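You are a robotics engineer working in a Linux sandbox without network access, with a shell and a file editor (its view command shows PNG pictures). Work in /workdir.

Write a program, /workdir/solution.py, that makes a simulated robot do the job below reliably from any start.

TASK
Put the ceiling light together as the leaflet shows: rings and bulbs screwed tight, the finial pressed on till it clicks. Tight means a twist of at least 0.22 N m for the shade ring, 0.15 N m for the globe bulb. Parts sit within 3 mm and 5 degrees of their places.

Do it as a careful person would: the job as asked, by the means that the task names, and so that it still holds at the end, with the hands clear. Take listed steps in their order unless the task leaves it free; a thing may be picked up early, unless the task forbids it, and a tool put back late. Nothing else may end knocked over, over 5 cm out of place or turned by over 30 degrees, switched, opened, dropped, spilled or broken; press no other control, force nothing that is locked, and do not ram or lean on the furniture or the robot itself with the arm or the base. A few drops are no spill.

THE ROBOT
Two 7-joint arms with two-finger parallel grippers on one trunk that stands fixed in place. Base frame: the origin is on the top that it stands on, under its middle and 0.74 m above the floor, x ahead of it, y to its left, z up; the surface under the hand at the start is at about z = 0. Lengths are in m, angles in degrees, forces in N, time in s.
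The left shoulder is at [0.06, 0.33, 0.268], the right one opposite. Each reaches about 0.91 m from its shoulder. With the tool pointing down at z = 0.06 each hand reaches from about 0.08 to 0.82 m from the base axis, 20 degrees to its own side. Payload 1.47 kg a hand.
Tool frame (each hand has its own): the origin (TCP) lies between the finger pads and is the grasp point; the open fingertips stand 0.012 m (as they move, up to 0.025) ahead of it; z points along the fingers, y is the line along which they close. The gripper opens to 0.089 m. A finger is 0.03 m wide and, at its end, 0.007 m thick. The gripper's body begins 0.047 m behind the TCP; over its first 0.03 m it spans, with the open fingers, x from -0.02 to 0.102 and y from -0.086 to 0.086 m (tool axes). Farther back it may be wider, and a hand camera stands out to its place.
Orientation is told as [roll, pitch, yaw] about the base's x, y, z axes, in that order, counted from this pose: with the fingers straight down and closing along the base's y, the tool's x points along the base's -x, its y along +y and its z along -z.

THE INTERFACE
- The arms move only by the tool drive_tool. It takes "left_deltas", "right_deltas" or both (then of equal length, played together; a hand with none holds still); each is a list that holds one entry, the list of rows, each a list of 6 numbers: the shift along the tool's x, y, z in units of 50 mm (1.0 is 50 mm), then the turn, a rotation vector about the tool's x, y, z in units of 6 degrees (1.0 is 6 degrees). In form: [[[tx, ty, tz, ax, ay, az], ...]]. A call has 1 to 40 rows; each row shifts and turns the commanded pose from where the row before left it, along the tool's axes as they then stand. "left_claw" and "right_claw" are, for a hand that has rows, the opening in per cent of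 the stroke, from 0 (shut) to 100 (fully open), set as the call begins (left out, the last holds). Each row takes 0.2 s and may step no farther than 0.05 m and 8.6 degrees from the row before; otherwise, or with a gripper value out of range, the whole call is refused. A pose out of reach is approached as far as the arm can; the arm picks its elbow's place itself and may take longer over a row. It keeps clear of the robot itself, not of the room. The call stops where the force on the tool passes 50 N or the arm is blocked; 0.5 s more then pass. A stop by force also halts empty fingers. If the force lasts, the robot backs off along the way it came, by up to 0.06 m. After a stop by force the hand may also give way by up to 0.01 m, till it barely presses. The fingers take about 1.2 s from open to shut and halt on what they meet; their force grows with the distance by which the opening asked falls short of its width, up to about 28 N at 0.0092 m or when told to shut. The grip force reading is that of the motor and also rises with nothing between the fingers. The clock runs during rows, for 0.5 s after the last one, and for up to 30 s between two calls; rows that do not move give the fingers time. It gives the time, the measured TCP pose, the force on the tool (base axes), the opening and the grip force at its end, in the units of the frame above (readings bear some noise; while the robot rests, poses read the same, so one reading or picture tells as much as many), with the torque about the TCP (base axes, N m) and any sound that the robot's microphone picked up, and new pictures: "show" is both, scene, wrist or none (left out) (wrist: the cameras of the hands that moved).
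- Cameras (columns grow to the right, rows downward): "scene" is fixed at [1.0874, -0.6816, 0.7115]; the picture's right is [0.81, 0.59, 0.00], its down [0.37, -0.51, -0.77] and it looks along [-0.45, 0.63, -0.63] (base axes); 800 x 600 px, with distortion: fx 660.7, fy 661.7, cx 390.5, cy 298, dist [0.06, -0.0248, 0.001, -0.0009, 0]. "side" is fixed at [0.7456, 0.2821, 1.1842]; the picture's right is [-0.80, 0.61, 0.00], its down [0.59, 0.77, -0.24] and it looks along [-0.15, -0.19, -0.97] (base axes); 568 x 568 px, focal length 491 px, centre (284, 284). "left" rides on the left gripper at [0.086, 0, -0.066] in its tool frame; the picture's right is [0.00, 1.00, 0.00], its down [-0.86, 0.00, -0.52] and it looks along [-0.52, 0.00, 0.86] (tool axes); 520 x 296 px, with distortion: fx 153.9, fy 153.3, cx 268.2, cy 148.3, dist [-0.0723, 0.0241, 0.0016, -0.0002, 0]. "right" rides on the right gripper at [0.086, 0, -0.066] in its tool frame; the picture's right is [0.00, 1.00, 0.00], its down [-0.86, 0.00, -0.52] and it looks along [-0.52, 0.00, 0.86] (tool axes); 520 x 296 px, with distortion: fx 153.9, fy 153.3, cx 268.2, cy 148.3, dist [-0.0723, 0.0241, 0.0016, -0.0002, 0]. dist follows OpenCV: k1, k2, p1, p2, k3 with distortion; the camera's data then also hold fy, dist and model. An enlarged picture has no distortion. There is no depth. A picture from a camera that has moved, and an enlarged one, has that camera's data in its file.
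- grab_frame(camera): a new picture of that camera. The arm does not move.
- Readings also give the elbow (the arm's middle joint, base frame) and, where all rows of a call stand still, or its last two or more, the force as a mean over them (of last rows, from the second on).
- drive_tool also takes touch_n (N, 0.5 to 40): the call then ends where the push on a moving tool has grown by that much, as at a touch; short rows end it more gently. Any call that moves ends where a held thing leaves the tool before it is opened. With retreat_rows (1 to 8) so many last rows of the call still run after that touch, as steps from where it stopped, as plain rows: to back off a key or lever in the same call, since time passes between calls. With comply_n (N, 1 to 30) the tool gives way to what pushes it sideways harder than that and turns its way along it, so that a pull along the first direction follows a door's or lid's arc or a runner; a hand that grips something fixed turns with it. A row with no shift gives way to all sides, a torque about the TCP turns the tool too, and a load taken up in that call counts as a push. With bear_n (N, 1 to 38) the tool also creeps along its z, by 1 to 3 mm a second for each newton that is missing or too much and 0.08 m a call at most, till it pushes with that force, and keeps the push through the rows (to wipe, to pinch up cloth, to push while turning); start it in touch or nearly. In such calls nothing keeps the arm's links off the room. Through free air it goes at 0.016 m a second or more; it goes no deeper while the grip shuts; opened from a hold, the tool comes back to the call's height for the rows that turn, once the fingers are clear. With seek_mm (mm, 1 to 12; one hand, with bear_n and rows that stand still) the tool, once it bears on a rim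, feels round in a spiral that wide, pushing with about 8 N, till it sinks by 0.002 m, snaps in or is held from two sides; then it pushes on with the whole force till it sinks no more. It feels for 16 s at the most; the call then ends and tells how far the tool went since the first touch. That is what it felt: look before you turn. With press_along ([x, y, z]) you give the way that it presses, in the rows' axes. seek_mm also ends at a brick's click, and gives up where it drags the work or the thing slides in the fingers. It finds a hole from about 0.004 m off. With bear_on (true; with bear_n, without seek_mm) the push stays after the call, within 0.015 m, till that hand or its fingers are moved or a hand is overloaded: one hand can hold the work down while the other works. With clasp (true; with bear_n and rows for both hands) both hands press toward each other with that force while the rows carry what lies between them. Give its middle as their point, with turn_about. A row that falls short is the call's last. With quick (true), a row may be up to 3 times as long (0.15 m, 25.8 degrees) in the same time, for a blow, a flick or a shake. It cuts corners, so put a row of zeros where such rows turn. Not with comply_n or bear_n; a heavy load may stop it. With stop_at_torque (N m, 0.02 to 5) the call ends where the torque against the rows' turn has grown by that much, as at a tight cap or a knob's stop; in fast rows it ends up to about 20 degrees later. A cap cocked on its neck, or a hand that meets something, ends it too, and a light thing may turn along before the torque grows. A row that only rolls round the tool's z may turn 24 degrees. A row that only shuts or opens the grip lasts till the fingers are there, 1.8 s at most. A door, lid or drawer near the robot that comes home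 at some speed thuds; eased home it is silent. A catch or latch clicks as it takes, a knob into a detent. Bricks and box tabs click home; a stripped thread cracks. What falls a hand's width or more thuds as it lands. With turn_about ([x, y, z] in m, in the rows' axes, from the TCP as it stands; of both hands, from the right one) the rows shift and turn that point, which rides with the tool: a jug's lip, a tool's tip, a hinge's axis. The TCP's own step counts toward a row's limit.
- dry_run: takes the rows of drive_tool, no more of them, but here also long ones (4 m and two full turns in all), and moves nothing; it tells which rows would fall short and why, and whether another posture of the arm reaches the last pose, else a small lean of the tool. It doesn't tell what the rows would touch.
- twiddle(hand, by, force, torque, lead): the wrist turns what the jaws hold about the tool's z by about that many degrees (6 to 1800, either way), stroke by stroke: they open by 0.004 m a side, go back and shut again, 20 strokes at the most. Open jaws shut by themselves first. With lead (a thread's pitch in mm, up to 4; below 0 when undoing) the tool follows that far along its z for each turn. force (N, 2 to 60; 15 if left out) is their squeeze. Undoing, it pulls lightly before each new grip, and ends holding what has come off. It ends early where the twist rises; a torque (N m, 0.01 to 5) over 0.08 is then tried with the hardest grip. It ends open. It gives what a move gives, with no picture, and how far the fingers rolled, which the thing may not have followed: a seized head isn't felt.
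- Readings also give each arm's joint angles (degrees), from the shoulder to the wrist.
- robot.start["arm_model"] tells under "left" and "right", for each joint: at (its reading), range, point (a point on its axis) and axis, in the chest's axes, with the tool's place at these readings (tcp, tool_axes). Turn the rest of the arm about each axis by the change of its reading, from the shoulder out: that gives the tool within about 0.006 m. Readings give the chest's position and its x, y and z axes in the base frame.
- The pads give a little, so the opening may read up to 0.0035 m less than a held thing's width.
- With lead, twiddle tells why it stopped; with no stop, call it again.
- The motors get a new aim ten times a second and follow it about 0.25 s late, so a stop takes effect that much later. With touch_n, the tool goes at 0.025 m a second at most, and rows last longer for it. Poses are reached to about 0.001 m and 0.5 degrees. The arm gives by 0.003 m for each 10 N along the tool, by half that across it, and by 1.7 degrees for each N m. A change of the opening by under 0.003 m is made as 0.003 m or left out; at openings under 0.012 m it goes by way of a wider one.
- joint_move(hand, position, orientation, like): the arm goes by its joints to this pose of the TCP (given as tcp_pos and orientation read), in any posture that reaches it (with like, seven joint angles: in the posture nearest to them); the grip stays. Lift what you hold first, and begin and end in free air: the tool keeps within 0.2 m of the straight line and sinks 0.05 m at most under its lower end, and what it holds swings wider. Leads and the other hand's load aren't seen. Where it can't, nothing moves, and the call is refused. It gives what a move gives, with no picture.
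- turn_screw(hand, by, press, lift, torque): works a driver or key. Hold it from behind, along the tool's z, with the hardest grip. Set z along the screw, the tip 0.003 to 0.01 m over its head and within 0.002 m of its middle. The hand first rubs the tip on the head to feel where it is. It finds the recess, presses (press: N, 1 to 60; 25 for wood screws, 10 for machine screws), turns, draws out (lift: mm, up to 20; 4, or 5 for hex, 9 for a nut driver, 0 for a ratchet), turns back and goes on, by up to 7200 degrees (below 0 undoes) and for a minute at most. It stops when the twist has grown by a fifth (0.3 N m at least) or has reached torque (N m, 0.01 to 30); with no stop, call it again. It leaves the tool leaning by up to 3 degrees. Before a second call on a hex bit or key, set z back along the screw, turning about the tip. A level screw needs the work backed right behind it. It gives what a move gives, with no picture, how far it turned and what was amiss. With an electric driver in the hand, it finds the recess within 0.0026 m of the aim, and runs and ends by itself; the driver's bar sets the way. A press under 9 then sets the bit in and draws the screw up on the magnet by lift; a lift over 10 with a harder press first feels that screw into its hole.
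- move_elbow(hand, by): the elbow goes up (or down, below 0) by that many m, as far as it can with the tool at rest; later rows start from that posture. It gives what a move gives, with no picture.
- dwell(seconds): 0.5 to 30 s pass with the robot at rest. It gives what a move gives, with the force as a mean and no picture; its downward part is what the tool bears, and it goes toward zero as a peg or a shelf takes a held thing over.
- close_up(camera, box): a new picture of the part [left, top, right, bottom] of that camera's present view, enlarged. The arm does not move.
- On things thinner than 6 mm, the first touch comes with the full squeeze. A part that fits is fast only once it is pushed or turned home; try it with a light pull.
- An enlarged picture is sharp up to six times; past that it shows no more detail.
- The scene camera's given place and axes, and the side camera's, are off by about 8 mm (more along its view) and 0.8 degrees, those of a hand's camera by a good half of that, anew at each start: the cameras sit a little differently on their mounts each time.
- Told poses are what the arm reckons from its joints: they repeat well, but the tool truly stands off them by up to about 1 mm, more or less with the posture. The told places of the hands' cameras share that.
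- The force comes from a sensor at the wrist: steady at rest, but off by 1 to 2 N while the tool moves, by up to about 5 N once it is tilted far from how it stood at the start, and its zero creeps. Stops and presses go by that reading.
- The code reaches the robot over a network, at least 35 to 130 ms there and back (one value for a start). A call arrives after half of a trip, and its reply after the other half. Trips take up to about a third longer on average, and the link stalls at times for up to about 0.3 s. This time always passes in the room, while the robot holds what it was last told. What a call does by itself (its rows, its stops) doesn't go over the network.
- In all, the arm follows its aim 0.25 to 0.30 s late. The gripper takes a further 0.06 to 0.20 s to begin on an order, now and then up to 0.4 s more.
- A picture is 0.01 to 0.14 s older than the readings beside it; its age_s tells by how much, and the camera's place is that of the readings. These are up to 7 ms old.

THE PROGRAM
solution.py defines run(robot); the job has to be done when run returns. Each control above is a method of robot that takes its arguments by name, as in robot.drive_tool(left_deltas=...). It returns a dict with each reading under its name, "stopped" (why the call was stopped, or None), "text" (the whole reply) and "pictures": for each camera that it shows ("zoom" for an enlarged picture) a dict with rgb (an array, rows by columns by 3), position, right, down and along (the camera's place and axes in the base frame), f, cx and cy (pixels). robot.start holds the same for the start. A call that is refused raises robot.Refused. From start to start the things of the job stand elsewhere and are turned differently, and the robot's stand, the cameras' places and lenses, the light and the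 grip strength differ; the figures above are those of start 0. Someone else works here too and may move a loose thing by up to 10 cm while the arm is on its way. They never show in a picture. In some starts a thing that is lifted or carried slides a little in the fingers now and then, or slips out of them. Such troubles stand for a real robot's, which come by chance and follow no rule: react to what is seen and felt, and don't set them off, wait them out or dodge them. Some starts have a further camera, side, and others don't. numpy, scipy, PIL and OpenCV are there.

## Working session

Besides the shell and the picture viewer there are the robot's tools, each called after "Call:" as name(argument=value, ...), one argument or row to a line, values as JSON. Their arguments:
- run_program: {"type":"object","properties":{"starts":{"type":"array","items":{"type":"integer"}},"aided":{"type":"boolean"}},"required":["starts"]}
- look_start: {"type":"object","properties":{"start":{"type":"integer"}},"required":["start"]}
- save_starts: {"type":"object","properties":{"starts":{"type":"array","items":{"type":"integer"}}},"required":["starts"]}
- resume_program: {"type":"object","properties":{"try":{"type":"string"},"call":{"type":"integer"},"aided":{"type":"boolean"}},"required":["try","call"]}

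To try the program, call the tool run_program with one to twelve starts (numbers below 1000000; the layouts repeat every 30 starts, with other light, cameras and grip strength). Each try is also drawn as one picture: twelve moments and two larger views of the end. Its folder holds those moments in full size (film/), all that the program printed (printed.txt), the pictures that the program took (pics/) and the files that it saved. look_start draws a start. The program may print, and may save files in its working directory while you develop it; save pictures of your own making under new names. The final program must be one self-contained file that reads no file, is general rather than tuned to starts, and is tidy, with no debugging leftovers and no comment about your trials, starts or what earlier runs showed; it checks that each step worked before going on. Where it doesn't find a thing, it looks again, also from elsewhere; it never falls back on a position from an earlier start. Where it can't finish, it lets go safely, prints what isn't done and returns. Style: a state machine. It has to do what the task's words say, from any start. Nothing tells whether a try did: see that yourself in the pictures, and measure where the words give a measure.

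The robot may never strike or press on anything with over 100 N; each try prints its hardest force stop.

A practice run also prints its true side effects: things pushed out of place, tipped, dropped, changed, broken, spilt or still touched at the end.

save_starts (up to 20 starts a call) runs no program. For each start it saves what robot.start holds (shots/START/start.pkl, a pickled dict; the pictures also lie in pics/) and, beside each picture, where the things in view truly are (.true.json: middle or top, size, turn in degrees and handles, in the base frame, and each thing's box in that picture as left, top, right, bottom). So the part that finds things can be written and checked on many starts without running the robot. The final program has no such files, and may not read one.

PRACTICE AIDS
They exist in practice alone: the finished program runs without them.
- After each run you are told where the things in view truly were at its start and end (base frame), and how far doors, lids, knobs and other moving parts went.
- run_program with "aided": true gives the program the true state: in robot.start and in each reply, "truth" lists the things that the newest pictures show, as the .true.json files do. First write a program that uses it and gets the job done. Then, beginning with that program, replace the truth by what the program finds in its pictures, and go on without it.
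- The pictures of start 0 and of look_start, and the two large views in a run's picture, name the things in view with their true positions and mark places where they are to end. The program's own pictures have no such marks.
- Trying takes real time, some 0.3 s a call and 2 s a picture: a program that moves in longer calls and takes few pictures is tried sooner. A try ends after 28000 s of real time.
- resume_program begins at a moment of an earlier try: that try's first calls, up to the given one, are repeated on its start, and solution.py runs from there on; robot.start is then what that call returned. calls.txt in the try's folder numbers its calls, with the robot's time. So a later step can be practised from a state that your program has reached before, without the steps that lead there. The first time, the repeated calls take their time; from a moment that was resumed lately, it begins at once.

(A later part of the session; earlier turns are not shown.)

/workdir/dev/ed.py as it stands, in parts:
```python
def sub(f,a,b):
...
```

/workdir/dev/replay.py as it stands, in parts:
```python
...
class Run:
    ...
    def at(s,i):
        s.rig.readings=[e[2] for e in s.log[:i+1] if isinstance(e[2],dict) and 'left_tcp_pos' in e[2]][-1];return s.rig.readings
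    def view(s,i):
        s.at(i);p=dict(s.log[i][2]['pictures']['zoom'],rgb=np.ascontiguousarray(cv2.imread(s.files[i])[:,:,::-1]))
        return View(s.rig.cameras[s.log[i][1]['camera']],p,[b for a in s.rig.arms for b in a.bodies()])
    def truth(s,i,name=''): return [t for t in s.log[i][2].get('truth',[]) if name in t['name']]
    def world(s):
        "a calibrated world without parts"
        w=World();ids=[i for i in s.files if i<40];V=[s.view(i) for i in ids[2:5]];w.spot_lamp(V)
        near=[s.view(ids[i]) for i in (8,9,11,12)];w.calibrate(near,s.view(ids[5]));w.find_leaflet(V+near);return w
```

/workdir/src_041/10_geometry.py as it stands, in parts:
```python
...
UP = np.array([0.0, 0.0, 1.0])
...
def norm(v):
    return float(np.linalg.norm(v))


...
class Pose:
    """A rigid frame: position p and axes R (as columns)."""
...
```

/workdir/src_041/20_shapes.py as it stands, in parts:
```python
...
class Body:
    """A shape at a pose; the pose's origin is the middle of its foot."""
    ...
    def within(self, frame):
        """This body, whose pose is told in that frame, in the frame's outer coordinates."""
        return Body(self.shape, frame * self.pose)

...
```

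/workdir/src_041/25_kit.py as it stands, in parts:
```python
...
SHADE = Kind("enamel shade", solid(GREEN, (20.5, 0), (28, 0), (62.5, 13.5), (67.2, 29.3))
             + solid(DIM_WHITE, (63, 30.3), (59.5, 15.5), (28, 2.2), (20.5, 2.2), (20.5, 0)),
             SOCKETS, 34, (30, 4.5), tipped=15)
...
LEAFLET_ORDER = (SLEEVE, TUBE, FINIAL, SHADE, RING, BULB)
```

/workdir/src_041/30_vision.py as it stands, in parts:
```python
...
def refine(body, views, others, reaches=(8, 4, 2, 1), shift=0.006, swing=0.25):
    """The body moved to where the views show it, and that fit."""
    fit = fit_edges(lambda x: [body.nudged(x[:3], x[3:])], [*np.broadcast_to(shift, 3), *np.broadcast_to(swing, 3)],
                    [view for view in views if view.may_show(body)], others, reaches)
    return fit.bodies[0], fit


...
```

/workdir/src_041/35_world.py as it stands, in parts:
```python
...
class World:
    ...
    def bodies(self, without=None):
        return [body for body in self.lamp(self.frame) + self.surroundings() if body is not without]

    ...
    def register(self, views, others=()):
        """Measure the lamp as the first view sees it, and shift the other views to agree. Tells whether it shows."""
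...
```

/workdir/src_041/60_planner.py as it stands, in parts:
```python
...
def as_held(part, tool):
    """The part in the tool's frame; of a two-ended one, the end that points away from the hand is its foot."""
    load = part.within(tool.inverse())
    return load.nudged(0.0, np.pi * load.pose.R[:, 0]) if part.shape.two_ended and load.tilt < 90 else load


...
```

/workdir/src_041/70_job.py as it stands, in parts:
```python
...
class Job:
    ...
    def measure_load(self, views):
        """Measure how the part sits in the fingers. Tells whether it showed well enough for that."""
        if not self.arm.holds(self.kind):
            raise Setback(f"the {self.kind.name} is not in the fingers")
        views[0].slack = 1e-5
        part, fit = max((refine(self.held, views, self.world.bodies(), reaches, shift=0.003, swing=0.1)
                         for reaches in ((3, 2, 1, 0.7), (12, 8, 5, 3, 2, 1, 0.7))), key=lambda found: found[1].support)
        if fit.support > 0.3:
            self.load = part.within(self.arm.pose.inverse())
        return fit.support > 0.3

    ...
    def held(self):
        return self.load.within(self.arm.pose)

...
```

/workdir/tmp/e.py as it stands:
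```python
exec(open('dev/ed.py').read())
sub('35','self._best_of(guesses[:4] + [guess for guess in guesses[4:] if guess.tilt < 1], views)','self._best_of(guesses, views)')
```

```bash
cd /workdir; sed -n '76,110p' runs/041_start164/printed.txt | cut -c1-220; grep -n "load" dev/trace.py; sed -n 150,194p src/30_vision.py; cat src/25_kit.py; grep -n "def as_held" -A12 src/60_planner.py
```

```text
 [201s #115] grasp
 [208s #118] carry
   load [-0.7 -0.4 13.5] slant 0.5 w 0.0165 at [ 425.2 -183.6  210.4] err [ 0.2  1.4 20.4] tilt 0.4/1 sup 0.44
   register 0.74 yaw 0.2 at [550.4  30.1  68.4] err [0.4 0.1 0.4] tilt 0.0/0
   load [ 0.3  0.  15.4] slant 0.6 w 0.0165 at [550.1  28.9 183.7] err [ 0.1  0.9 17.7] tilt 0.6/0 sup 0.71
 [214s #125] insert
     #125 {'touch_n': 4} z 0.1274 F [-0.3, 0.0, 0.3] Tz 0.01 w 0.0165 ['stopped in row 21 (right hand): the force on the tool changed by as much as was asked; the commanded pose now ']
     #126 {'bear_n': 7, 'seek_mm': 4} z 0.1267 F [-1.8, -0.5, 7.2] Tz 0.01 w 0.0165 ['the right tool went since the first touch: [-0.0008, -0.0009, -0.0006]']
     #127 {'touch_n': 4} z 0.1268 F [-0.3, 0.3, 0.3] Tz 0.0 w 0.0165 ['stopped in row 2 (right hand): the force on the tool changed by as much as was asked; the commanded pose now l']
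     #128 {'bear_n': 7, 'seek_mm': 6} z 0.1262 F [-3.0, 7.3, 6.1] Tz -0.01 w 0.0165 ['the right tool went since the first touch: [0.002, 0.0012, -0.0006]']
     #129 {'touch_n': 4} z 0.1261 F [-0.3, 0.2, 0.6] Tz 0.0 w 0.0165 ['stopped in row 2 (right hand): the force on the tool changed by as much as was asked; the commanded pose now l']
   SETBACK insert the stem tube doesn't go onto its post
 [256s #130] recover
   found stem tube at [550.6  30.1  72.6] err [-0.4  0.1 -0.4] tilt 0.0/0 sup 0.34
 [263s #138] choose
== PICK stem tube right [550.6  30.1  72.6] tilt 0 cost 7.4 lean 0>0 yaw 120 open 0.038
 [263s #138] approach
   follow at [551.6  30.3  72.3] err [ 0.6  0.3 -0.7] tilt 0.0/0 sup 0.88
   follow at [551.   30.4  72.7] err [ 0.   0.4 -0.3] tilt 0.0/0 sup 0.91
 [274s #146] grasp
 [284s #150] carry
   load [-0.1 -0.6 13.3] slant 0.6 w 0.0168 at [551.7  30.6 209. ] err [0.7 0.6 0. ] tilt 0.5/0 sup 0.89
   register 0.77 yaw 2.9 at [551.5  30.7  68.3] err [0.5 0.7 0.3] tilt 0.0/0
   load [ 0.8 -0.1 12.8] slant 1.0 w 0.0168 at [550.   29.3 185.6] err [1.  0.3 0.6] tilt 0.7/0 sup 0.89
 [288s #157] insert
     #157 {'touch_n': 4} z 0.1072 F [0.0, 0.1, 0.3] Tz 0.0 w 0.0168 ['stopped in row 28 (right hand): the force on the tool changed by as much as was asked; the commanded pose now ']
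   inserted 0.1 lean 1>-60 yaw 120 post [0. 0.]
 [294s #158] release
 [297s #160] check
   register 0.71 yaw 2.9 at [551.5  30.5  68.5] err [0.5 0.5 0.5] tilt 0.0/0
Fitted: stem tube, seated.
   checked at [552.1  30.4  73. ] err [ 0.1  0.4 -0. ] tilt 0.0/0 off [ 0.6 -0.1 -0.5] sup 0.89 fastened False fitted 4
 [297s #163] choose
== PICK finial left [679.8 413.2  28.5] tilt 0 cost 2.6 lean 0>0 yaw -90 open 0.042
 [297s #163] approach
62:    wrap(Job, 'measure_load', None, lambda j, r, *a: print('   load', j.load.point(j.kind.waist)*1000, f'slant {slant(j.load):.1f} w {j.arm.width}', rec.err(j.load.within(j.arm.pose)), f"sup {last['fit'][1].support:.2f}"))
    """Adjust the numbers that build() turns into bodies till their edges match the views.

    spread tells how far each number may be from zero, first where they begin, and reaches (mm) how
    far each round looks for the edges. Each view may shift by its slack. The support is the share
    of the edges in sight that were found in place."""
    count = len(spread)
    scale = np.concatenate([spread, np.repeat([view.slack for view in views], 3)])
    x = np.concatenate([first / scale[:count], np.zeros(3 * len(views))])
    around = [[body for body in others if view.may_show(body)] for view in views]

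    def unpack(scaled):
        numbers, shifts = np.split(scaled * scale, [count])
        return numbers, build(numbers), shifts.reshape(-1, 3)

    def misses(scaled):
        _, built, shifts = unpack(scaled)
        return np.concatenate([e.misses(built[k].pose.shifted(shifts[v])) for v, k, e in edges])

    for reach in np.array(reaches) * MM:
        (_, bodies, offsets), edges = unpack(x), []
        for v, view in enumerate(views):
            seen = [body.within(Pose(offsets[v])) for body in bodies]
            edges += [(v, k, Edges(view, body, seen[:k] + seen[k + 1:] + around[v], reach))
                      for k, body in enumerate(seen) if view.may_show(body)]
        trust = np.clip(np.concatenate([[]] + [e.strength for _, _, e in edges]) * 2.5 - 0.5, 0, 1)
        if (trust > 0.2).sum() < 10:
            return Fit(*unpack(x), 0.0, len(trust))
        weight = np.concatenate([np.full(len(e.local), 60 / max(len(e.local), 60)) for _, _, e in edges])
        wide = np.concatenate([np.full(len(e.local), reach * e.scale) for _, _, e in edges])
        in_view = np.eye(len(views))[np.concatenate([np.full(len(e.local), v) for v, _, e in edges])]
        start = misses(x)
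        ways = block_diag(np.eye(count), np.tile(np.eye(3), len(views)))
        slopes = np.stack([(misses(x + 1e-3 * way) - start) / 1e-3 for way in ways], 1)
        per_view = in_view[:, :, None] * slopes[:, None, count:]
        jacobian = np.hstack([slopes[:, :count], per_view.reshape(len(start), -1)])
        change = np.zeros(len(x))
        for tolerance in (1.0, 0.5, 0.35, 0.25, 0.18, 0.12, 0.12):
            miss = (start + jacobian @ change) / np.maximum(tolerance * wide, 1.0)
            weighted = jacobian.T * (0.5 * weight * trust / (1 + miss ** 2) ** 2)
            change = -np.linalg.solve(weighted @ jacobian + np.eye(len(x)), weighted @ start + x)
        x = x + change
        in_place = (abs(misses(x)) < np.maximum(1.3, 0.4 * wide)) & (trust > 0.2)
    return Fit(*unpack(x), float(weight @ in_place / (weight.sum() + 5)), len(in_place))


# ---------------------------------------------------------------- the kit

DISH = Body(Lathe(solid(COPPER, (0, 0), (130, 0), (130, 12), (124, 20), (0, 20))), Pose())
SOCKET = Lathe(solid(BLACK, (0, 0), (18.9, 0), (18.9, 58), (17, 60), (15.5, 60), (14, 58.5), (14, 39), (0, 39)))
SOCKETS = [Body(SOCKET, Pose(0.094 * heading(angle) + 0.02 * UP)) for angle in (60, 180, 300)]
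ROD = Body(Lathe(solid(STEEL, (0, 0), (5, 0), (5, 91), (4, 92), (0, 92))), Pose(0.02 * UP))

WORK_BOARD = Body(Block((340, 880, 12), BOARD), Pose([0.005, 0, -0.012]))
CLEATS = [Body(Block((12, 80, 14), WOOD), Pose(0.138 * heading(angle), spin(UP, angle))) for angle in range(0, 360, 90)]
HOLDERS = [Body(Lathe(pipe(28.2, 40, 16, 0.8, WOOD, WOOD)), Pose([x, 0.205, 0])) for x in (-0.085, 0.015, 0.115)]
LEAFLET = Body(Block((6, 420, 300), WHITE), Pose(0.002 * UP, spin([0, 1, 0], -30)))


class Kind(Lathe):
    """A sort of part. Lengths are given in mm.

    posts: the sockets or the rod that take one each. home: the height of its foot over the post's
    foot when fitted. waist: the height and the width at which it is gripped. lying: its tilt when
    it lies on its side. tipped: its tilt when it leans on the board's edge. thread: the pitch, the
    length that is screwed, and the twist (N m) to apply."""

    def __init__(self, name, outline, posts, home, waist, lying=0, tipped=0, two_ended=False, thread=(0, 0, 0)):
        super().__init__(outline)
        self.name, self.posts, self.home = name, posts, home * MM
        self.lying, self.tipped, self.two_ended = lying, tipped, two_ended
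        self.waist, self.width = np.array(waist) * MM
        self.pitch, self.thread, self.twist = np.array(thread) * [MM, MM, 1]

    def at_home(self, post):
        return Body(self, post.pose.shifted(self.home * UP))

    def postures(self):
        """The ways in which it can rest over the origin, the upright one first."""
        rests = ((self.lying, range(0, 180 if self.two_ended else 360, 30)), (self.tipped, range(0, 360, 45)))
        axes = [UP] + [heading(bearing, 90 - tilt) for tilt, bearings in rests if tilt for bearing in bearings]
        bodies = [Body(self, Pose(R=aligning(UP, axis))) for axis in axes]
        return [body.within(Pose(-np.append(body.middle[:2], body.skin(0.003)[:, 2].min()))) for body in bodies]


SLEEVE = Kind("socket sleeve", pipe(39.8, 49.5, 34, 1.2, BRASS, LIT_BRASS), SOCKETS, 0, (22, 49), lying=90,
              tipped=22, two_ended=True)
TUBE = Kind("stem tube", pipe(11.5, 18, 82, 0.8, BRASS, BRASS), [ROD], 0, (62, 17.5), lying=90, two_ended=True)
FINIAL = Kind("finial", solid(BRASS, (0, 0), (9.1, 0), (9.5, 0.4), (9.5, 12), (11, 16))
              + solid(LIT_BRASS, (11, 24), (3, 33), (0, 33)), [ROD], 82, (20, 21.5), lying=93)
SHADE = Kind("enamel shade", solid(GREEN, (20.5, 0), (28, 0), (62.5, 13.5), (67.2, 29.3))
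             + solid(DIM_WHITE, (63, 30.3), (59.5, 15.5), (28, 2.2), (20.5, 2.2), (20.5, 0)),
             SOCKETS, 34, (30, 4.5), tipped=15)
RING = Kind("shade ring", pipe(39.4, 52.5, 16, 1.6, BLACK, LIT_BLACK), SOCKETS, 37, (16, 52.5), tipped=20,
            two_ended=True, thread=(3.0, 9, 0.4))
BULB = Kind("globe bulb", solid(STEEL, (0, 0), (6, 0), (12.6, 5)) + solid(WHITE, (13, 24.3), *(
    (22.5 * np.cos(a), 53.5 + 22.5 * np.sin(a)) for a in np.linspace(-0.68, np.pi / 2, 11))),
    SOCKETS, 39, (53.5, 44.8), lying=78, thread=(3.6, 7, 0.23))
LEAFLET_ORDER = (SLEEVE, TUBE, FINIAL, SHADE, RING, BULB)


65:def as_held(part, tool):
66-    """The part in the tool's frame; of a two-ended one, the end that points away from the hand is its foot."""
67-    load = part.within(tool.inverse())
68-    return load.nudged(0.0, np.pi * load.pose.R[:, 0]) if part.shape.two_ended and load.tilt < 90 else load
69-
70-
71-class Planner:
72-    """Finds grasps, placings and ways for one arm, while the other waits at its lookout."""
73-
74-    def __init__(self, world, arm, without=()):
75-        self.world, self.arm = world, arm
76-        idle = next(other for other in arm.rig.arms if other is not arm)
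77-        bodies = [body for body in world.bodies() if body not in without and body.shape is not WORK_BOARD.shape]
```

```bash
cd /workdir; cat dev/trace.py | head -45; cat dev/fol.py; grep -n "def measure" -A14 src/35_world.py; grep -n "def register" -A25 src/35_world.py
```

```text
# ---- development trace (not part of the final program)
import pickle, time, sys, traceback
np.set_printoptions(precision=1, suppress=True, linewidth=250)
class Recorder:
    def __init__(s, robot):
        s._r, s.start, s.Refused, s.log, s.truth, s.t = robot, robot.start, robot.Refused, [], [], 0
        s.log.append(('start', {}, s._slim(robot.start)))
    def _slim(s, r):
        return {k: ({c: {**{a: b for a, b in p.items() if a != 'rgb'}} for c, p in v.items()} if k == 'pictures' else v) for k, v in r.items()}
    def __getattr__(s, name):
        def call(**k):
            try: r = getattr(s._r, name)(**k)
            except s.Refused as e:
                s.log.append((name, k, str(e))); print('   REFUSED', name, e); raise
            s.log.append((name, k, s._slim(r))); s.t = r.get('time', s.t)
            if r.get('truth'): s.truth = (s.truth + [r['truth']])[-3:]
            extra = [x[:110] for x in r['text'].split('\n') if x.startswith(('stopped', 'heard', 'the '))]
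            if extra and name != 'close_up':
                h = k.get('hand') or ('left' if 'left_deltas' in k else 'right')
                print(f"     #{len(s.log)-1}", {a: b for a, b in k.items() if a in ('touch_n', 'bear_n', 'seek_mm')}, 'z', r[h+'_tcp_pos'][2], 'F', r[h+'_ft_force'], 'Tz', r[h+'_ft_torque'][2], 'w', r[h+'_grip_width'], extra)
            return r
        return call
    def err(s, body, name=None):
        ts = [t for tr in s.truth[::-1] for t in tr if t['name'] == (name or body.shape.name)]
        if not ts: return f'at {body.middle*1000} tilt {body.tilt:.1f}'
        t = min(ts, key=lambda t: norm(body.middle - t['centre']))
        return f"at {body.middle*1000} err {(body.middle - t['centre'])*1000} tilt {body.tilt:.1f}/{t['tilt']}"
def traced(robot):
    global refine
    rec = Recorder(robot); last = {}
    def wrap(cls, name, before=None, after=None):
        f = getattr(cls, name); f = getattr(f, 'raw', f)
        def g(self, *a, **k):
            if before: before(self, *a)
            try: r = f(self, *a, **k)
            except Setback as e:
                if before: print('   SETBACK', name, e)
                raise
            if after: after(self, r, *a)
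            return r
        g.raw = f; setattr(cls, name, g)
    raw = getattr(refine, 'raw', refine)
    def refine(*a, **k):
exec(open('/workdir/dev/replay.py').read());cv2.setNumThreads(1);import re
def work(name):
    r=Run(name);txt=open(r.d+'printed.txt').read()
    m=re.search(r'PICK finial.*\n \[\d+s #(\d+)\] approach',txt)
    if not m: return name
    w=r.world();ids=[i for i in r.files if i>int(m[1])][:3];T=r.truth(ids[2],'finial')
    if not T: return name
    c=np.array(T[0]['centre']);out=[];rng=np.random.default_rng(1)
    if r.log[ids[2]][1]['camera']=='scene' or norm(r.view(ids[2]).project(c)-r.view(ids[2]).size/2)>60: return name+' moved'
    for _ in range(3):
        vs=[r.view(ids[2]),r.view(ids[1])];vs[0].slack=1e-5;a=rng.uniform(0,360)
        R=aligning(UP,heading(a,-3));part=Body(FINIAL,Pose(c+.010*heading(a)-.002*UP-.0165*R[:,2],R));w.loose=[part]
        b=w.follow(part,vs);out.append(b and f"e{norm(b.middle-c)*1000:.1f} t{b.tilt:.0f}/{T[0]['tilt']}>{bearing_of(b.pose.axis):.0f}")
    return f'{name} {out}'
if __name__=='__main__':
    print(Run('040_start161').rig.arms[0].model.low,Run('040_start161').rig.arms[0].model.high)
    for s in multiprocessing.Pool(2).imap(work,[d[14:] for p in sys.argv[1:] for d in sorted(glob.glob(f'/workdir/runs/{p}*'))]): print(s,flush=True)
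122:    def measure_leaflet(self, guesses, views):
123-        others = [body for body in self.bodies() if body not in self.leaflet]
124-        fit = max((fit_edges(lambda x: [guess.nudged([x[0], x[1], 0], x[2] * UP)], [0.02, 0.02, 0.1], views,
125-                             others, (40, 30, 20, 12, 6, 4)) for guess in guesses), key=lambda fit: fit.support)
126-        if fit.support > 0.4:
127-            self.leaflet = fit.bodies
128-
129-    def register(self, views, others=()):
130-        """Measure the lamp as the first view sees it, and shift the other views to agree. Tells whether it shows."""
131-        start = self.frame.at_height(WORK_BOARD.shape.height)
132-        for view in views:
133-            view.slack = 1e-5 if view.camera is views[0].camera else 0.002
134-        fit = fit_edges(lambda x: self.lamp(start * Pose(x[:3], spin(UP, x[3]))), [0.002, 0.002, 0.0003, 2],
135-                        views, self.surroundings() + list(others), (6, 3, 1.5, 1))
136-        if fit.support > 0.33:
--
154:    def measure(self, body, views, reaches=(8, 4, 2, 1)):
155-        """Measure a part. It is taken to stand plumb or to lie flat, unless another tilt fits clearly better."""
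156-        kind, others, post = body.shape, self.bodies(without=body), self.post_under(body)
157-        tilt = min((0, kind.lying), key=lambda tilt: abs(tilt - body.tilt))
158-        level = Body(kind, body.pose.turned(aligning(body.pose.axis, heading(bearing_of(body.pose.axis), 90 - tilt)),
159-                                            body.point(kind.waist)))
160-        found = [self._settle(level.within(Pose(lift * UP)), views, others, reaches[-3:], (1e-5, 1e-5, 0.25))
161-                 for lift in ((0, 0.005, -0.005) if post else (0,))]
162-        best = max(found, key=lambda entry: entry[1].support)
163-        if post and kind is not SHADE:
164-            return best
165-        free = self._settle(body, views, others, reaches, 0.25)
166-        return free if free[1].support > best[1].support + 0.1 else best
167-
168-    def _best_of(self, guesses, views):
129:    def register(self, views, others=()):
130-        """Measure the lamp as the first view sees it, and shift the other views to agree. Tells whether it shows."""
131-        start = self.frame.at_height(WORK_BOARD.shape.height)
132-        for view in views:
133-            view.slack = 1e-5 if view.camera is views[0].camera else 0.002
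134-        fit = fit_edges(lambda x: self.lamp(start * Pose(x[:3], spin(UP, x[3]))), [0.002, 0.002, 0.0003, 2],
135-                        views, self.surroundings() + list(others), (6, 3, 1.5, 1))
136-        if fit.support > 0.33:
137-            self.frame = fit.bodies[0].pose
138-            for view, shift in zip(views, fit.shifts):
139-                view.told, view.slack = view.told.shifted(-shift), view.slack / 8
140-        return fit.support > 0.33
141-
142-    def _settle(self, guess, views, others, reaches, swing):
143-        """A part as the views show it, resting on the bench if it is near it, and that fit."""
144-        found, fit = refine(guess, views, others, reaches, (0.006, 0.006, 0.002), swing)
145-        # By the board's edge a part may rest on either level.
146-        gaps = {round(self.headroom(found.skin(0.003), margin), 4) for margin in (-0.006, 0.0)}
147-        rests = [found.within(Pose(-gap * UP)) for gap in gaps if gap < 0.005 and fit.support > 0.2]
148-        found, fit = max((refine(rest, views, others, (4, 2, 1), (0.004, 0.004, 1e-5), swing) for rest in rests),
149-                         key=lambda entry: entry[1].support, default=(found, fit))
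150-        if found.shape.two_ended and found.tilt > 120:
151-            found = found.nudged(0.0, np.pi * found.pose.R[:, 0])
152-        return found, fit
153-
154-    def measure(self, body, views, reaches=(8, 4, 2, 1)):
```

```bash
cd /workdir; cat > dev/loadt.py <<'E'
exec(open('/workdir/dev/replay.py').read());cv2.setNumThreads(1);import re
K={k.name:k for k in LEAFLET_ORDER}
def work(name):
    r=Run(name);txt=open(r.d+'printed.txt').read();w=r.world();out=[]
    for m in re.finditer(r'== PICK ([a-z ]+) (left|right) [^\n]*tilt 0 (?:(?!== PICK).)*?#(\d+)\] grasp\n(?:(?!== PICK).)*?#(\d+)\] carry',txt,re.S):
        kind=K[m[1]];g,c=int(m[3]),int(m[4]);arm=[a for a in r.rig.arms if a.side==m[2]][0] if hasattr(r.rig.arms[0],'side') else r.rig.arms[m[2]=='right']
        if kind is SHADE: continue
        try:
            r.at(g+2);tool=arm.pose
            T=min([t for i in r.files if g-3<=i<=g for t in r.truth(i,kind.name)],key=lambda t:norm(tool.p-t['centre']))
            part=Body(kind,Pose(np.array(T['centre'])-kind.height/2*UP));load=as_held(part,tool)
            i=min(i for i in r.files if i>c);v=r.view(i);v.slack=1e-5;held=load.within(arm.pose)
            T=min(r.truth(i,kind.name),key=lambda t:norm(held.middle-t['centre']))
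        except ValueError: continue
        res=[refine(held,[v],w.bodies(),rs,shift=.003,swing=.1) for rs in ((3,2,1,.7),(12,8,5,3,2,1,.7))]
        res+=[refine(held.within(Pose(-s*UP)),[v],w.bodies(),(5,3,2,1,.7),shift=.003,swing=.1) for s in (.008,.016,.024)]
        out.append((name,kind.name,(held.middle-T['centre'])[2]*1000,[((b.middle-T['centre'])*1000,f.support) for b,f in res]))
    return out
if __name__=='__main__':
    import multiprocessing
    R=sum(multiprocessing.Pool(2).map(work,[d[14:] for p in sys.argv[1:] for d in sorted(glob.glob(f'/workdir/runs/{p}*'))]),[])
    pickle.dump(R,open('tmp/loadt.pkl','wb'))
    for n,k,s,res in R:
        old=max(res[:2],key=lambda e:e[1]);new=max(res[2:],key=lambda e:e[1])
        if abs(s)>3 or norm(old[0])>3 or new[1]>old[1] and norm(new[0])>3: print(n,k,f'slid {s:.0f}',' '.join(f'{e[2]:.0f}/{q:.2f}' for e,q in res))
    print(len(R))
E
export OMP_NUM_THREADS=1; time python dev/loadt.py 041
```

```text
041_start162 socket sleeve slid -60 -60/0.00 -60/0.00 -68/0.00 -76/0.00 -84/0.00
041_start162 socket sleeve slid -159 -159/0.00 -159/0.00 -167/0.00 -175/0.00 -183/0.00
041_start162 socket sleeve slid -158 -158/0.00 -158/0.00 -166/0.00 -174/0.00 -182/0.00
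041_start162 stem tube slid -159 -159/0.00 -159/0.00 -167/0.00 -175/0.00 -183/0.00
041_start162 shade ring slid -159 -159/0.00 -159/0.00 -167/0.00 -175/0.00 -183/0.00
041_start162 shade ring slid -159 -159/0.00 -159/0.00 -167/0.00 -175/0.00 -183/0.00
041_start162 shade ring slid -159 -159/0.00 -159/0.00 -167/0.00 -175/0.00 -183/0.00
041_start162 globe bulb slid -60 -60/0.00 -60/0.00 -68/0.00 -76/0.00 -84/0.00
041_start162 globe bulb slid -159 -159/0.00 -159/0.00 -167/0.00 -175/0.00 -183/0.00
041_start163 socket sleeve slid -59 -59/0.00 -59/0.00 -67/0.00 -75/0.00 -83/0.00
041_start163 socket sleeve slid -158 -158/0.00 -158/0.00 -166/0.00 -174/0.00 -182/0.00
041_start163 socket sleeve slid -158 -158/0.00 -158/0.00 -166/0.00 -174/0.00 -182/0.00
041_start163 stem tube slid -159 -159/0.00 -159/0.00 -167/0.00 -175/0.00 -183/0.00
041_start163 shade ring slid -159 -159/0.00 -159/0.00 -167/0.00 -175/0.00 -183/0.00
041_start163 shade ring slid -159 -159/0.00 -159/0.00 -167/0.00 -175/0.00 -183/0.00
041_start163 shade ring slid -159 -159/0.00 -159/0.00 -167/0.00 -175/0.00 -183/0.00
041_start163 globe bulb slid -159 -159/0.00 -159/0.00 -167/0.00 -175/0.00 -183/0.00
041_start163 globe bulb slid -158 -158/0.00 -158/0.00 -166/0.00 -174/0.00 -182/0.00
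041_start164 socket sleeve slid -158 -158/0.00 -158/0.00 -166/0.00 -174/0.00 -182/0.00
041_start164 socket sleeve slid -158 -158/0.00 -158/0.00 -166/0.00 -174/0.00 -182/0.00
041_start164 socket sleeve slid -158 -158/0.00 -158/0.00 -166/0.00 -174/0.00 -182/0.00
041_start164 stem tube slid -138 -138/0.00 -138/0.00 -146/0.00 -154/0.00 -162/0.00
041_start164 stem tube slid -10 -9/0.66 -7/0.83 -18/0.54 -26/0.48 -34/0.41
041_start164 finial slid -157 -157/0.00 -157/0.00 -165/0.00 -173/0.00 -181/0.00
041_start164 shade ring slid -171 -171/0.00 -171/0.00 -179/0.00 -187/0.00 -195/0.00
041_start164 shade ring slid -159 -159/0.00 -159/0.00 -167/0.00 -175/0.00 -183/0.00
041_start164 shade ring slid -158 -158/0.00 -158/0.00 -166/0.00 -174/0.00 -182/0.00
041_start164 globe bulb slid -159 -159/0.00 -159/0.00 -167/0.00 -175/0.00 -183/0.00
041_start165 socket sleeve slid -158 -158/0.00 -158/0.00 -166/0.00 -174/0.00 -182/0.00
041_start165 socket sleeve slid -159 -159/0.00 -159/0.00 -167/0.00 -175/0.00 -183/0.00
041_start165 socket sleeve slid -158 -158/0.00 -158/0.00 -166/0.00 -174/0.00 -182/0.00
041_start165 stem tube slid -159 -159/0.00 -159/0.00 -167/0.00 -175/0.00 -183/0.00
041_start165 shade ring slid -158 -158/0.00 -158/0.00 -166/0.00 -174/0.00 -182/0.00
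041_start165 shade ring slid -158 -158/0.00 -158/0.00 -166/0.00 -174/0.00 -182/0.00
041_start165 shade ring slid -159 -159/0.00 -159/0.00 -167/0.00 -175/0.00 -183/0.00
041_start166 socket sleeve slid -59 -59/0.00 -59/0.00 -67/0.00 -75/0.00 -83/0.00
041_start166 socket sleeve slid -158 -158/0.00 -158/0.00 -166/0.00 -174/0.00 -182/0.00
041_start166 socket sleeve slid -159 -159/0.00 -159/0.00 -167/0.00 -175/0.00 -183/0.00
041_start166 stem tube slid -158 -158/0.00 -158/0.00 -166/0.00 -174/0.22 -182/0.20
041_start166 finial slid -158 -158/0.00 -158/0.00 -166/0.00 -174/0.00 -182/0.00
041_start166 shade ring slid -159 -159/0.00 -159/0.00 -167/0.00 -175/0.00 -183/0.00
041_start166 shade ring slid -158 -158/0.00 -158/0.00 -166/0.00 -174/0.00 -182/0.00
041_start166 shade ring slid -157 -157/0.00 -157/0.00 -165/0.00 -173/0.00 -181/0.00
041_start166 globe bulb slid -59 -59/0.00 -59/0.00 -67/0.00 -75/0.00 -83/0.00
041_start166 globe bulb slid -159 -159/0.00 -159/0.00 -167/0.00 -175/0.00 -183/0.00
041_start167 socket sleeve slid -158 -158/0.00 -158/0.00 -166/0.00 -174/0.00 -182/0.00
041_start167 socket sleeve slid -158 -158/0.00 -158/0.00 -166/0.00 -174/0.00 -182/0.00
041_start167 socket sleeve slid -158 -158/0.00 -158/0.00 -166/0.00 -174/0.00 -182/0.00
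041_start167 stem tube slid -158 -158/0.00 -158/0.00 -166/0.00 -174/0.00 -182/0.22
041_start167 shade ring slid -158 -158/0.00 -158/0.00 -166/0.00 -174/0.00 -182/0.00
041_start167 shade ring slid -158 -158/0.00 -158/0.00 -166/0.00 -174/0.00 -182/0.00
041_start167 shade ring slid -158 -158/0.00 -158/0.00 -166/0.00 -174/0.00 -182/0.00
041_start168 socket sleeve slid -58 -58/0.00 -58/0.00 -66/0.00 -74/0.00 -82/0.00
041_start168 socket sleeve slid -158 -158/0.00 -158/0.00 -166/0.00 -174/0.00 -182/0.00
041_start168 socket sleeve slid -154 -154/0.00 -154/0.00 -162/0.00 -170/0.00 -178/0.00
041_start168 stem tube slid -132 -132/0.00 -132/0.00 -140/0.00 -148/0.00 -156/0.00
041_start168 stem tube slid -12 -11/0.55 -6/0.88 -20/0.45 -29/0.43 -35/0.40
041_start168 shade ring slid -159 -159/0.00 -159/0.00 -167/0.00 -175/0.00 -183/0.00
041_start168 shade ring slid -159 -159/0.00 -159/0.00 -167/0.00 -175/0.00 -183/0.00
041_start168 shade ring slid -158 -158/0.00 -158/0.00 -166/0.00 -174/0.00 -182/0.00
041_start168 globe bulb slid -158 -158/0.00 -158/0.00 -166/0.00 -174/0.00 -182/0.00
041_start169 socket sleeve slid -58 -58/0.00 -58/0.00 -66/0.00 -74/0.00 -82/0.00
041_start169 socket sleeve slid -158 -158/0.00 -158/0.00 -166/0.00 -174/0.00 -182/0.00
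041_start169 socket sleeve slid -157 -157/0.00 -157/0.00 -165/0.00 -173/0.00 -181/0.00
041_start169 stem tube slid -159 -159/0.00 -159/0.00 -167/0.00 -175/0.00 -183/0.00
041_start169 shade ring slid -157 -157/0.00 -157/0.00 -165/0.00 -173/0.00 -181/0.00
041_start169 shade ring slid -158 -158/0.00 -158/0.00 -166/0.00 -174/0.00 -182/0.00
041_start169 shade ring slid -171 -171/0.00 -171/0.00 -179/0.00 -187/0.00 -195/0.00
041_start170 socket sleeve slid -58 -58/0.00 -58/0.00 -66/0.00 -74/0.00 -82/0.00
041_start170 socket sleeve slid -153 -153/0.00 -153/0.00 -161/0.00 -169/0.00 -177/0.00
041_start170 socket sleeve slid -158 -158/0.00 -158/0.00 -166/0.00 -174/0.00 -182/0.00
041_start170 stem tube slid -158 -158/0.00 -159/0.00 -166/0.00 -174/0.00 -182/0.00
041_start170 shade ring slid -170 -170/0.00 -170/0.00 -178/0.00 -186/0.00 -194/0.00
041_start170 shade ring slid -163 -163/0.00 -163/0.00 -171/0.00 -179/0.00 -187/0.00
041_start170 shade ring slid -158 -158/0.00 -158/0.00 -166/0.00 -174/0.00 -182/0.00
041_start170 globe bulb slid -159 -159/0.00 -159/0.00 -167/0.00 -175/0.00 -183/0.00
041_start171 socket sleeve slid -59 -59/0.00 -59/0.00 -67/0.00 -75/0.00 -83/0.00
041_start171 socket sleeve slid -158 -158/0.00 -158/0.00 -166/0.00 -174/0.00 -182/0.00
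041_start171 socket sleeve slid -157 -157/0.00 -157/0.00 -165/0.00 -173/0.00 -181/0.00
041_start171 stem tube slid -159 -159/0.00 -159/0.00 -167/0.00 -175/0.00 -183/0.00
041_start171 shade ring slid -159 -159/0.00 -159/0.00 -167/0.00 -175/0.00 -183/0.00
041_start171 shade ring slid -158 -158/0.00 -158/0.00 -166/0.00 -174/0.00 -182/0.00
041_start171 shade ring slid -159 -159/0.00 -159/0.00 -167/0.00 -175/0.00 -183/0.00
041_start171 globe bulb slid -159 -159/0.00 -159/0.00 -167/0.00 -175/0.00 -183/0.00
041_start172 socket sleeve slid -59 -59/0.00 -59/0.00 -67/0.00 -75/0.00 -83/0.00
041_start172 socket sleeve slid -159 -159/0.00 -159/0.00 -167/0.00 -175/0.00 -183/0.00
041_start172 socket sleeve slid -159 -159/0.00 -159/0.00 -167/0.00 -175/0.00 -183/0.00
041_start172 stem tube slid -134 -134/0.00 -135/0.00 -142/0.00 -150/0.00 -158/0.00
041_start172 stem tube slid -12 -9/0.60 -9/0.62 -20/0.39 -27/0.33 -36/0.31
041_start172 shade ring slid -158 -158/0.00 -158/0.00 -166/0.00 -174/0.00 -182/0.00
041_start172 shade ring slid -158 -158/0.00 -158/0.00 -166/0.00 -174/0.00 -182/0.00
041_start172 shade ring slid -159 -159/0.00 -159/0.00 -167/0.00 -175/0.00 -183/0.00
041_start172 globe bulb slid -60 -60/0.00 -60/0.00 -68/0.00 -76/0.00 -84/0.00
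041_start172 globe bulb slid -41 -41/0.00 -41/0.00 -49/0.00 -57/0.00 -65/0.00
041_start191 socket sleeve slid -58 -58/0.00 -58/0.00 -66/0.00 -74/0.00 -82/0.00
041_start191 socket sleeve slid -158 -158/0.00 -158/0.00 -166/0.00 -174/0.00 -182/0.00
041_start191 socket sleeve slid -159 -159/0.00 -159/0.00 -167/0.00 -175/0.00 -183/0.00
041_start191 stem tube slid -159 -159/0.00 -159/0.00 -167/0.00 -175/0.00 -183/0.00
041_start191 shade ring slid -158 -158/0.00 -158/0.00 -166/0.00 -174/0.00 -182/0.00
041_start191 shade ring slid -158 -158/0.00 -158/0.00 -166/0.00 -174/0.00 -182/0.00
041_start191 shade ring slid -159 -159/0.00 -159/0.00 -167/0.00 -175/0.00 -183/0.00
041_start191 globe bulb slid -158 -158/0.00 -158/0.00 -166/0.00 -174/0.00 -182/0.00
041_start191 globe bulb slid -159 -159/0.00 -159/0.00 -167/0.00 -175/0.00 -183/0.00
103
real	1m5.170s
user	2m5.104s
sys	0m1.165s
```

```bash
cd /workdir; sed -i 's/r.at(g+2)/r.at(g+1)/; s/if i>c)/if i>=c)/' dev/loadt.py; export OMP_NUM_THREADS=1; time python dev/loadt.py 041 040 | head -40
```

```text
041_start163 stem tube slid -0 -0/0.67 -0/0.64 -7/0.76 -14/0.74 -24/0.49
041_start164 stem tube slid 22 20/0.60 20/0.44 12/0.47 1/0.89 -1/0.89
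041_start168 socket sleeve slid 4 1/0.72 1/0.72 1/0.72 -7/0.35 -20/0.22
041_start168 stem tube slid 27 26/0.63 25/0.45 18/0.66 7/0.82 -1/0.90
041_start169 stem tube slid -1 -1/0.63 -1/0.64 -9/0.83 -14/0.79 -24/0.51
041_start170 socket sleeve slid 5 4/0.53 1/0.82 -3/0.46 -11/0.21 -20/0.19
041_start171 stem tube slid 0 -1/0.85 -0/0.89 -7/0.83 -16/0.58 -24/0.50
041_start172 stem tube slid 24 24/0.62 17/0.56 12/0.54 8/0.71 0/0.90
040_start150 stem tube slid -0 -0/0.84 -1/0.84 -7/0.85 -16/0.55 -24/0.49
040_start155 stem tube slid -1 -2/0.92 -2/0.92 -9/0.81 -16/0.61 -24/0.53
040_start159 stem tube slid 0 -0/0.83 -0/0.83 -6/0.84 -16/0.55 -24/0.52
200
real	2m24.145s
user	4m41.556s
sys	0m1.562s
```

```bash
cd /workdir; cat > dev/loadt2.py <<'E'
exec(open('/workdir/dev/replay.py').read());cv2.setNumThreads(1);import re
K={k.name:k for k in LEAFLET_ORDER}
def work(name):
    r=Run(name);txt=open(r.d+'printed.txt').read();w=r.world();out=[]
    for m in re.finditer(r'== PICK (stem tube) (left|right) [^\n]*tilt 0 (?:(?!== PICK).)*?#(\d+)\] grasp\n(?:(?!== PICK).)*?#(\d+)\] carry',txt,re.S):
        kind=K[m[1]];g,c=int(m[3]),int(m[4]);arm=r.rig.arms[m[2]=='right']
        try:
            r.at(g+1);tool=arm.pose
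            T=min([t for i in r.files if g-3<=i<=g for t in r.truth(i,kind.name)],key=lambda t:norm(tool.p-t['centre']))
            part=Body(kind,Pose(np.array(T['centre'])-kind.height/2*UP));load=as_held(part,tool)
            ids=[i for i in r.files if i>=c][1:4];vs=[r.view(i) for i in ids];held=load.within(arm.pose)
            T=min(r.truth(ids[0],kind.name),key=lambda t:norm(held.middle-t['centre']))
        except ValueError: continue
        w.register(vs,[held]);vs=vs[:2];vs[0].slack=1e-5
        res=[refine(held,vs,w.bodies(),rs,shift=.003,swing=.1) for rs in ((3,2,1,.7),(12,8,5,3,2,1,.7))]
        res+=[refine(held.within(Pose(-s*UP)),vs,w.bodies(),(5,3,2,1,.7),shift=.003,swing=.1) for s in (.008,.016,.024)]
        out.append((name,kind.name,(held.middle-T['centre'])[2]*1000,[((b.middle-T['centre'])*1000,f.support) for b,f in res]))
    return out
if __name__=='__main__':
    import multiprocessing
    R=sum(multiprocessing.Pool(2).map(work,[d[14:] for p in sys.argv[1:] for d in sorted(glob.glob(f'/workdir/runs/{p}*'))]),[])
    for n,k,s,res in R: print(n,k,f'slid {s:.0f}',' '.join(f'{e[2]:.0f}/{q:.2f}' for e,q in res))
E
export OMP_NUM_THREADS=1; time python dev/loadt2.py 041 040 | head -40
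```

```text
041_start162 stem tube slid -0 0/0.83 0/0.79 -11/0.50 -12/0.47 -24/0.39
041_start163 stem tube slid -1 1/0.79 1/0.78 -8/0.57 -17/0.43 -25/0.39
041_start164 stem tube slid 21 19/0.69 18/0.71 10/0.76 1/0.95 1/0.95
041_start164 stem tube slid 2 1/0.89 1/0.89 -9/0.60 -12/0.57 -22/0.50
041_start165 stem tube slid -0 1/0.89 1/0.91 -10/0.63 -12/0.59 -24/0.48
041_start166 stem tube slid 1 1/0.91 1/0.91 -9/0.58 -12/0.54 -23/0.45
041_start167 stem tube slid 0 1/0.90 1/0.90 -1/0.70 -15/0.50 -24/0.45
041_start168 stem tube slid 27 27/0.74 27/0.74 17/0.75 1/0.94 1/0.94
041_start168 stem tube slid -0 1/0.95 1/0.95 -9/0.61 -14/0.54 -24/0.46
041_start169 stem tube slid -1 1/0.78 1/0.78 -7/0.38 -16/0.42 -25/0.37
041_start170 stem tube slid 0 1/0.90 1/0.89 -10/0.62 -11/0.62 -24/0.47
041_start171 stem tube slid -0 1/0.83 1/0.83 -9/0.55 -11/0.51 -24/0.40
041_start172 stem tube slid 24 21/0.74 30/0.68 14/0.75 1/0.96 0/0.93
041_start172 stem tube slid -0 0/0.84 0/0.85 -5/0.67 -12/0.50 -24/0.42
041_start191 stem tube slid -0 -1/0.94 -1/0.94 -6/0.79 -15/0.57 -24/0.49
040_start150 stem tube slid 0 2/0.84 2/0.84 1/0.83 -14/0.46 -23/0.40
040_start151 stem tube slid -0 1/0.93 1/0.95 -9/0.62 -13/0.58 -24/0.49
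040_start152 stem tube slid 0 1/0.91 1/0.91 -9/0.60 -16/0.53 -24/0.47
040_start153 stem tube slid -1 1/0.93 1/0.93 -10/0.59 -17/0.51 -25/0.45
040_start154 stem tube slid 0 1/0.78 3/0.77 -9/0.54 -16/0.47 -24/0.41
040_start155 stem tube slid 1 1/0.84 1/0.84 -10/0.55 -13/0.51 -23/0.42
040_start156 stem tube slid -0 2/0.91 2/0.87 -9/0.62 -16/0.55 -24/0.46
040_start157 stem tube slid 1 1/0.83 1/0.83 -10/0.54 -13/0.50 -23/0.42
040_start158 stem tube slid -0 1/0.91 1/0.91 -9/0.56 -16/0.47 -23/0.43
040_start159 stem tube slid 0 1/0.83 1/0.83 -8/0.56 -16/0.47 -23/0.43
040_start160 stem tube slid -0 1/0.96 1/0.96 -10/0.61 -16/0.54 -25/0.47
040_start161 stem tube slid 0 1/0.79 1/0.80 -8/0.46 -12/0.45 -24/0.41
real	2m1.214s
user	3m57.128s
sys	0m1.554s
```

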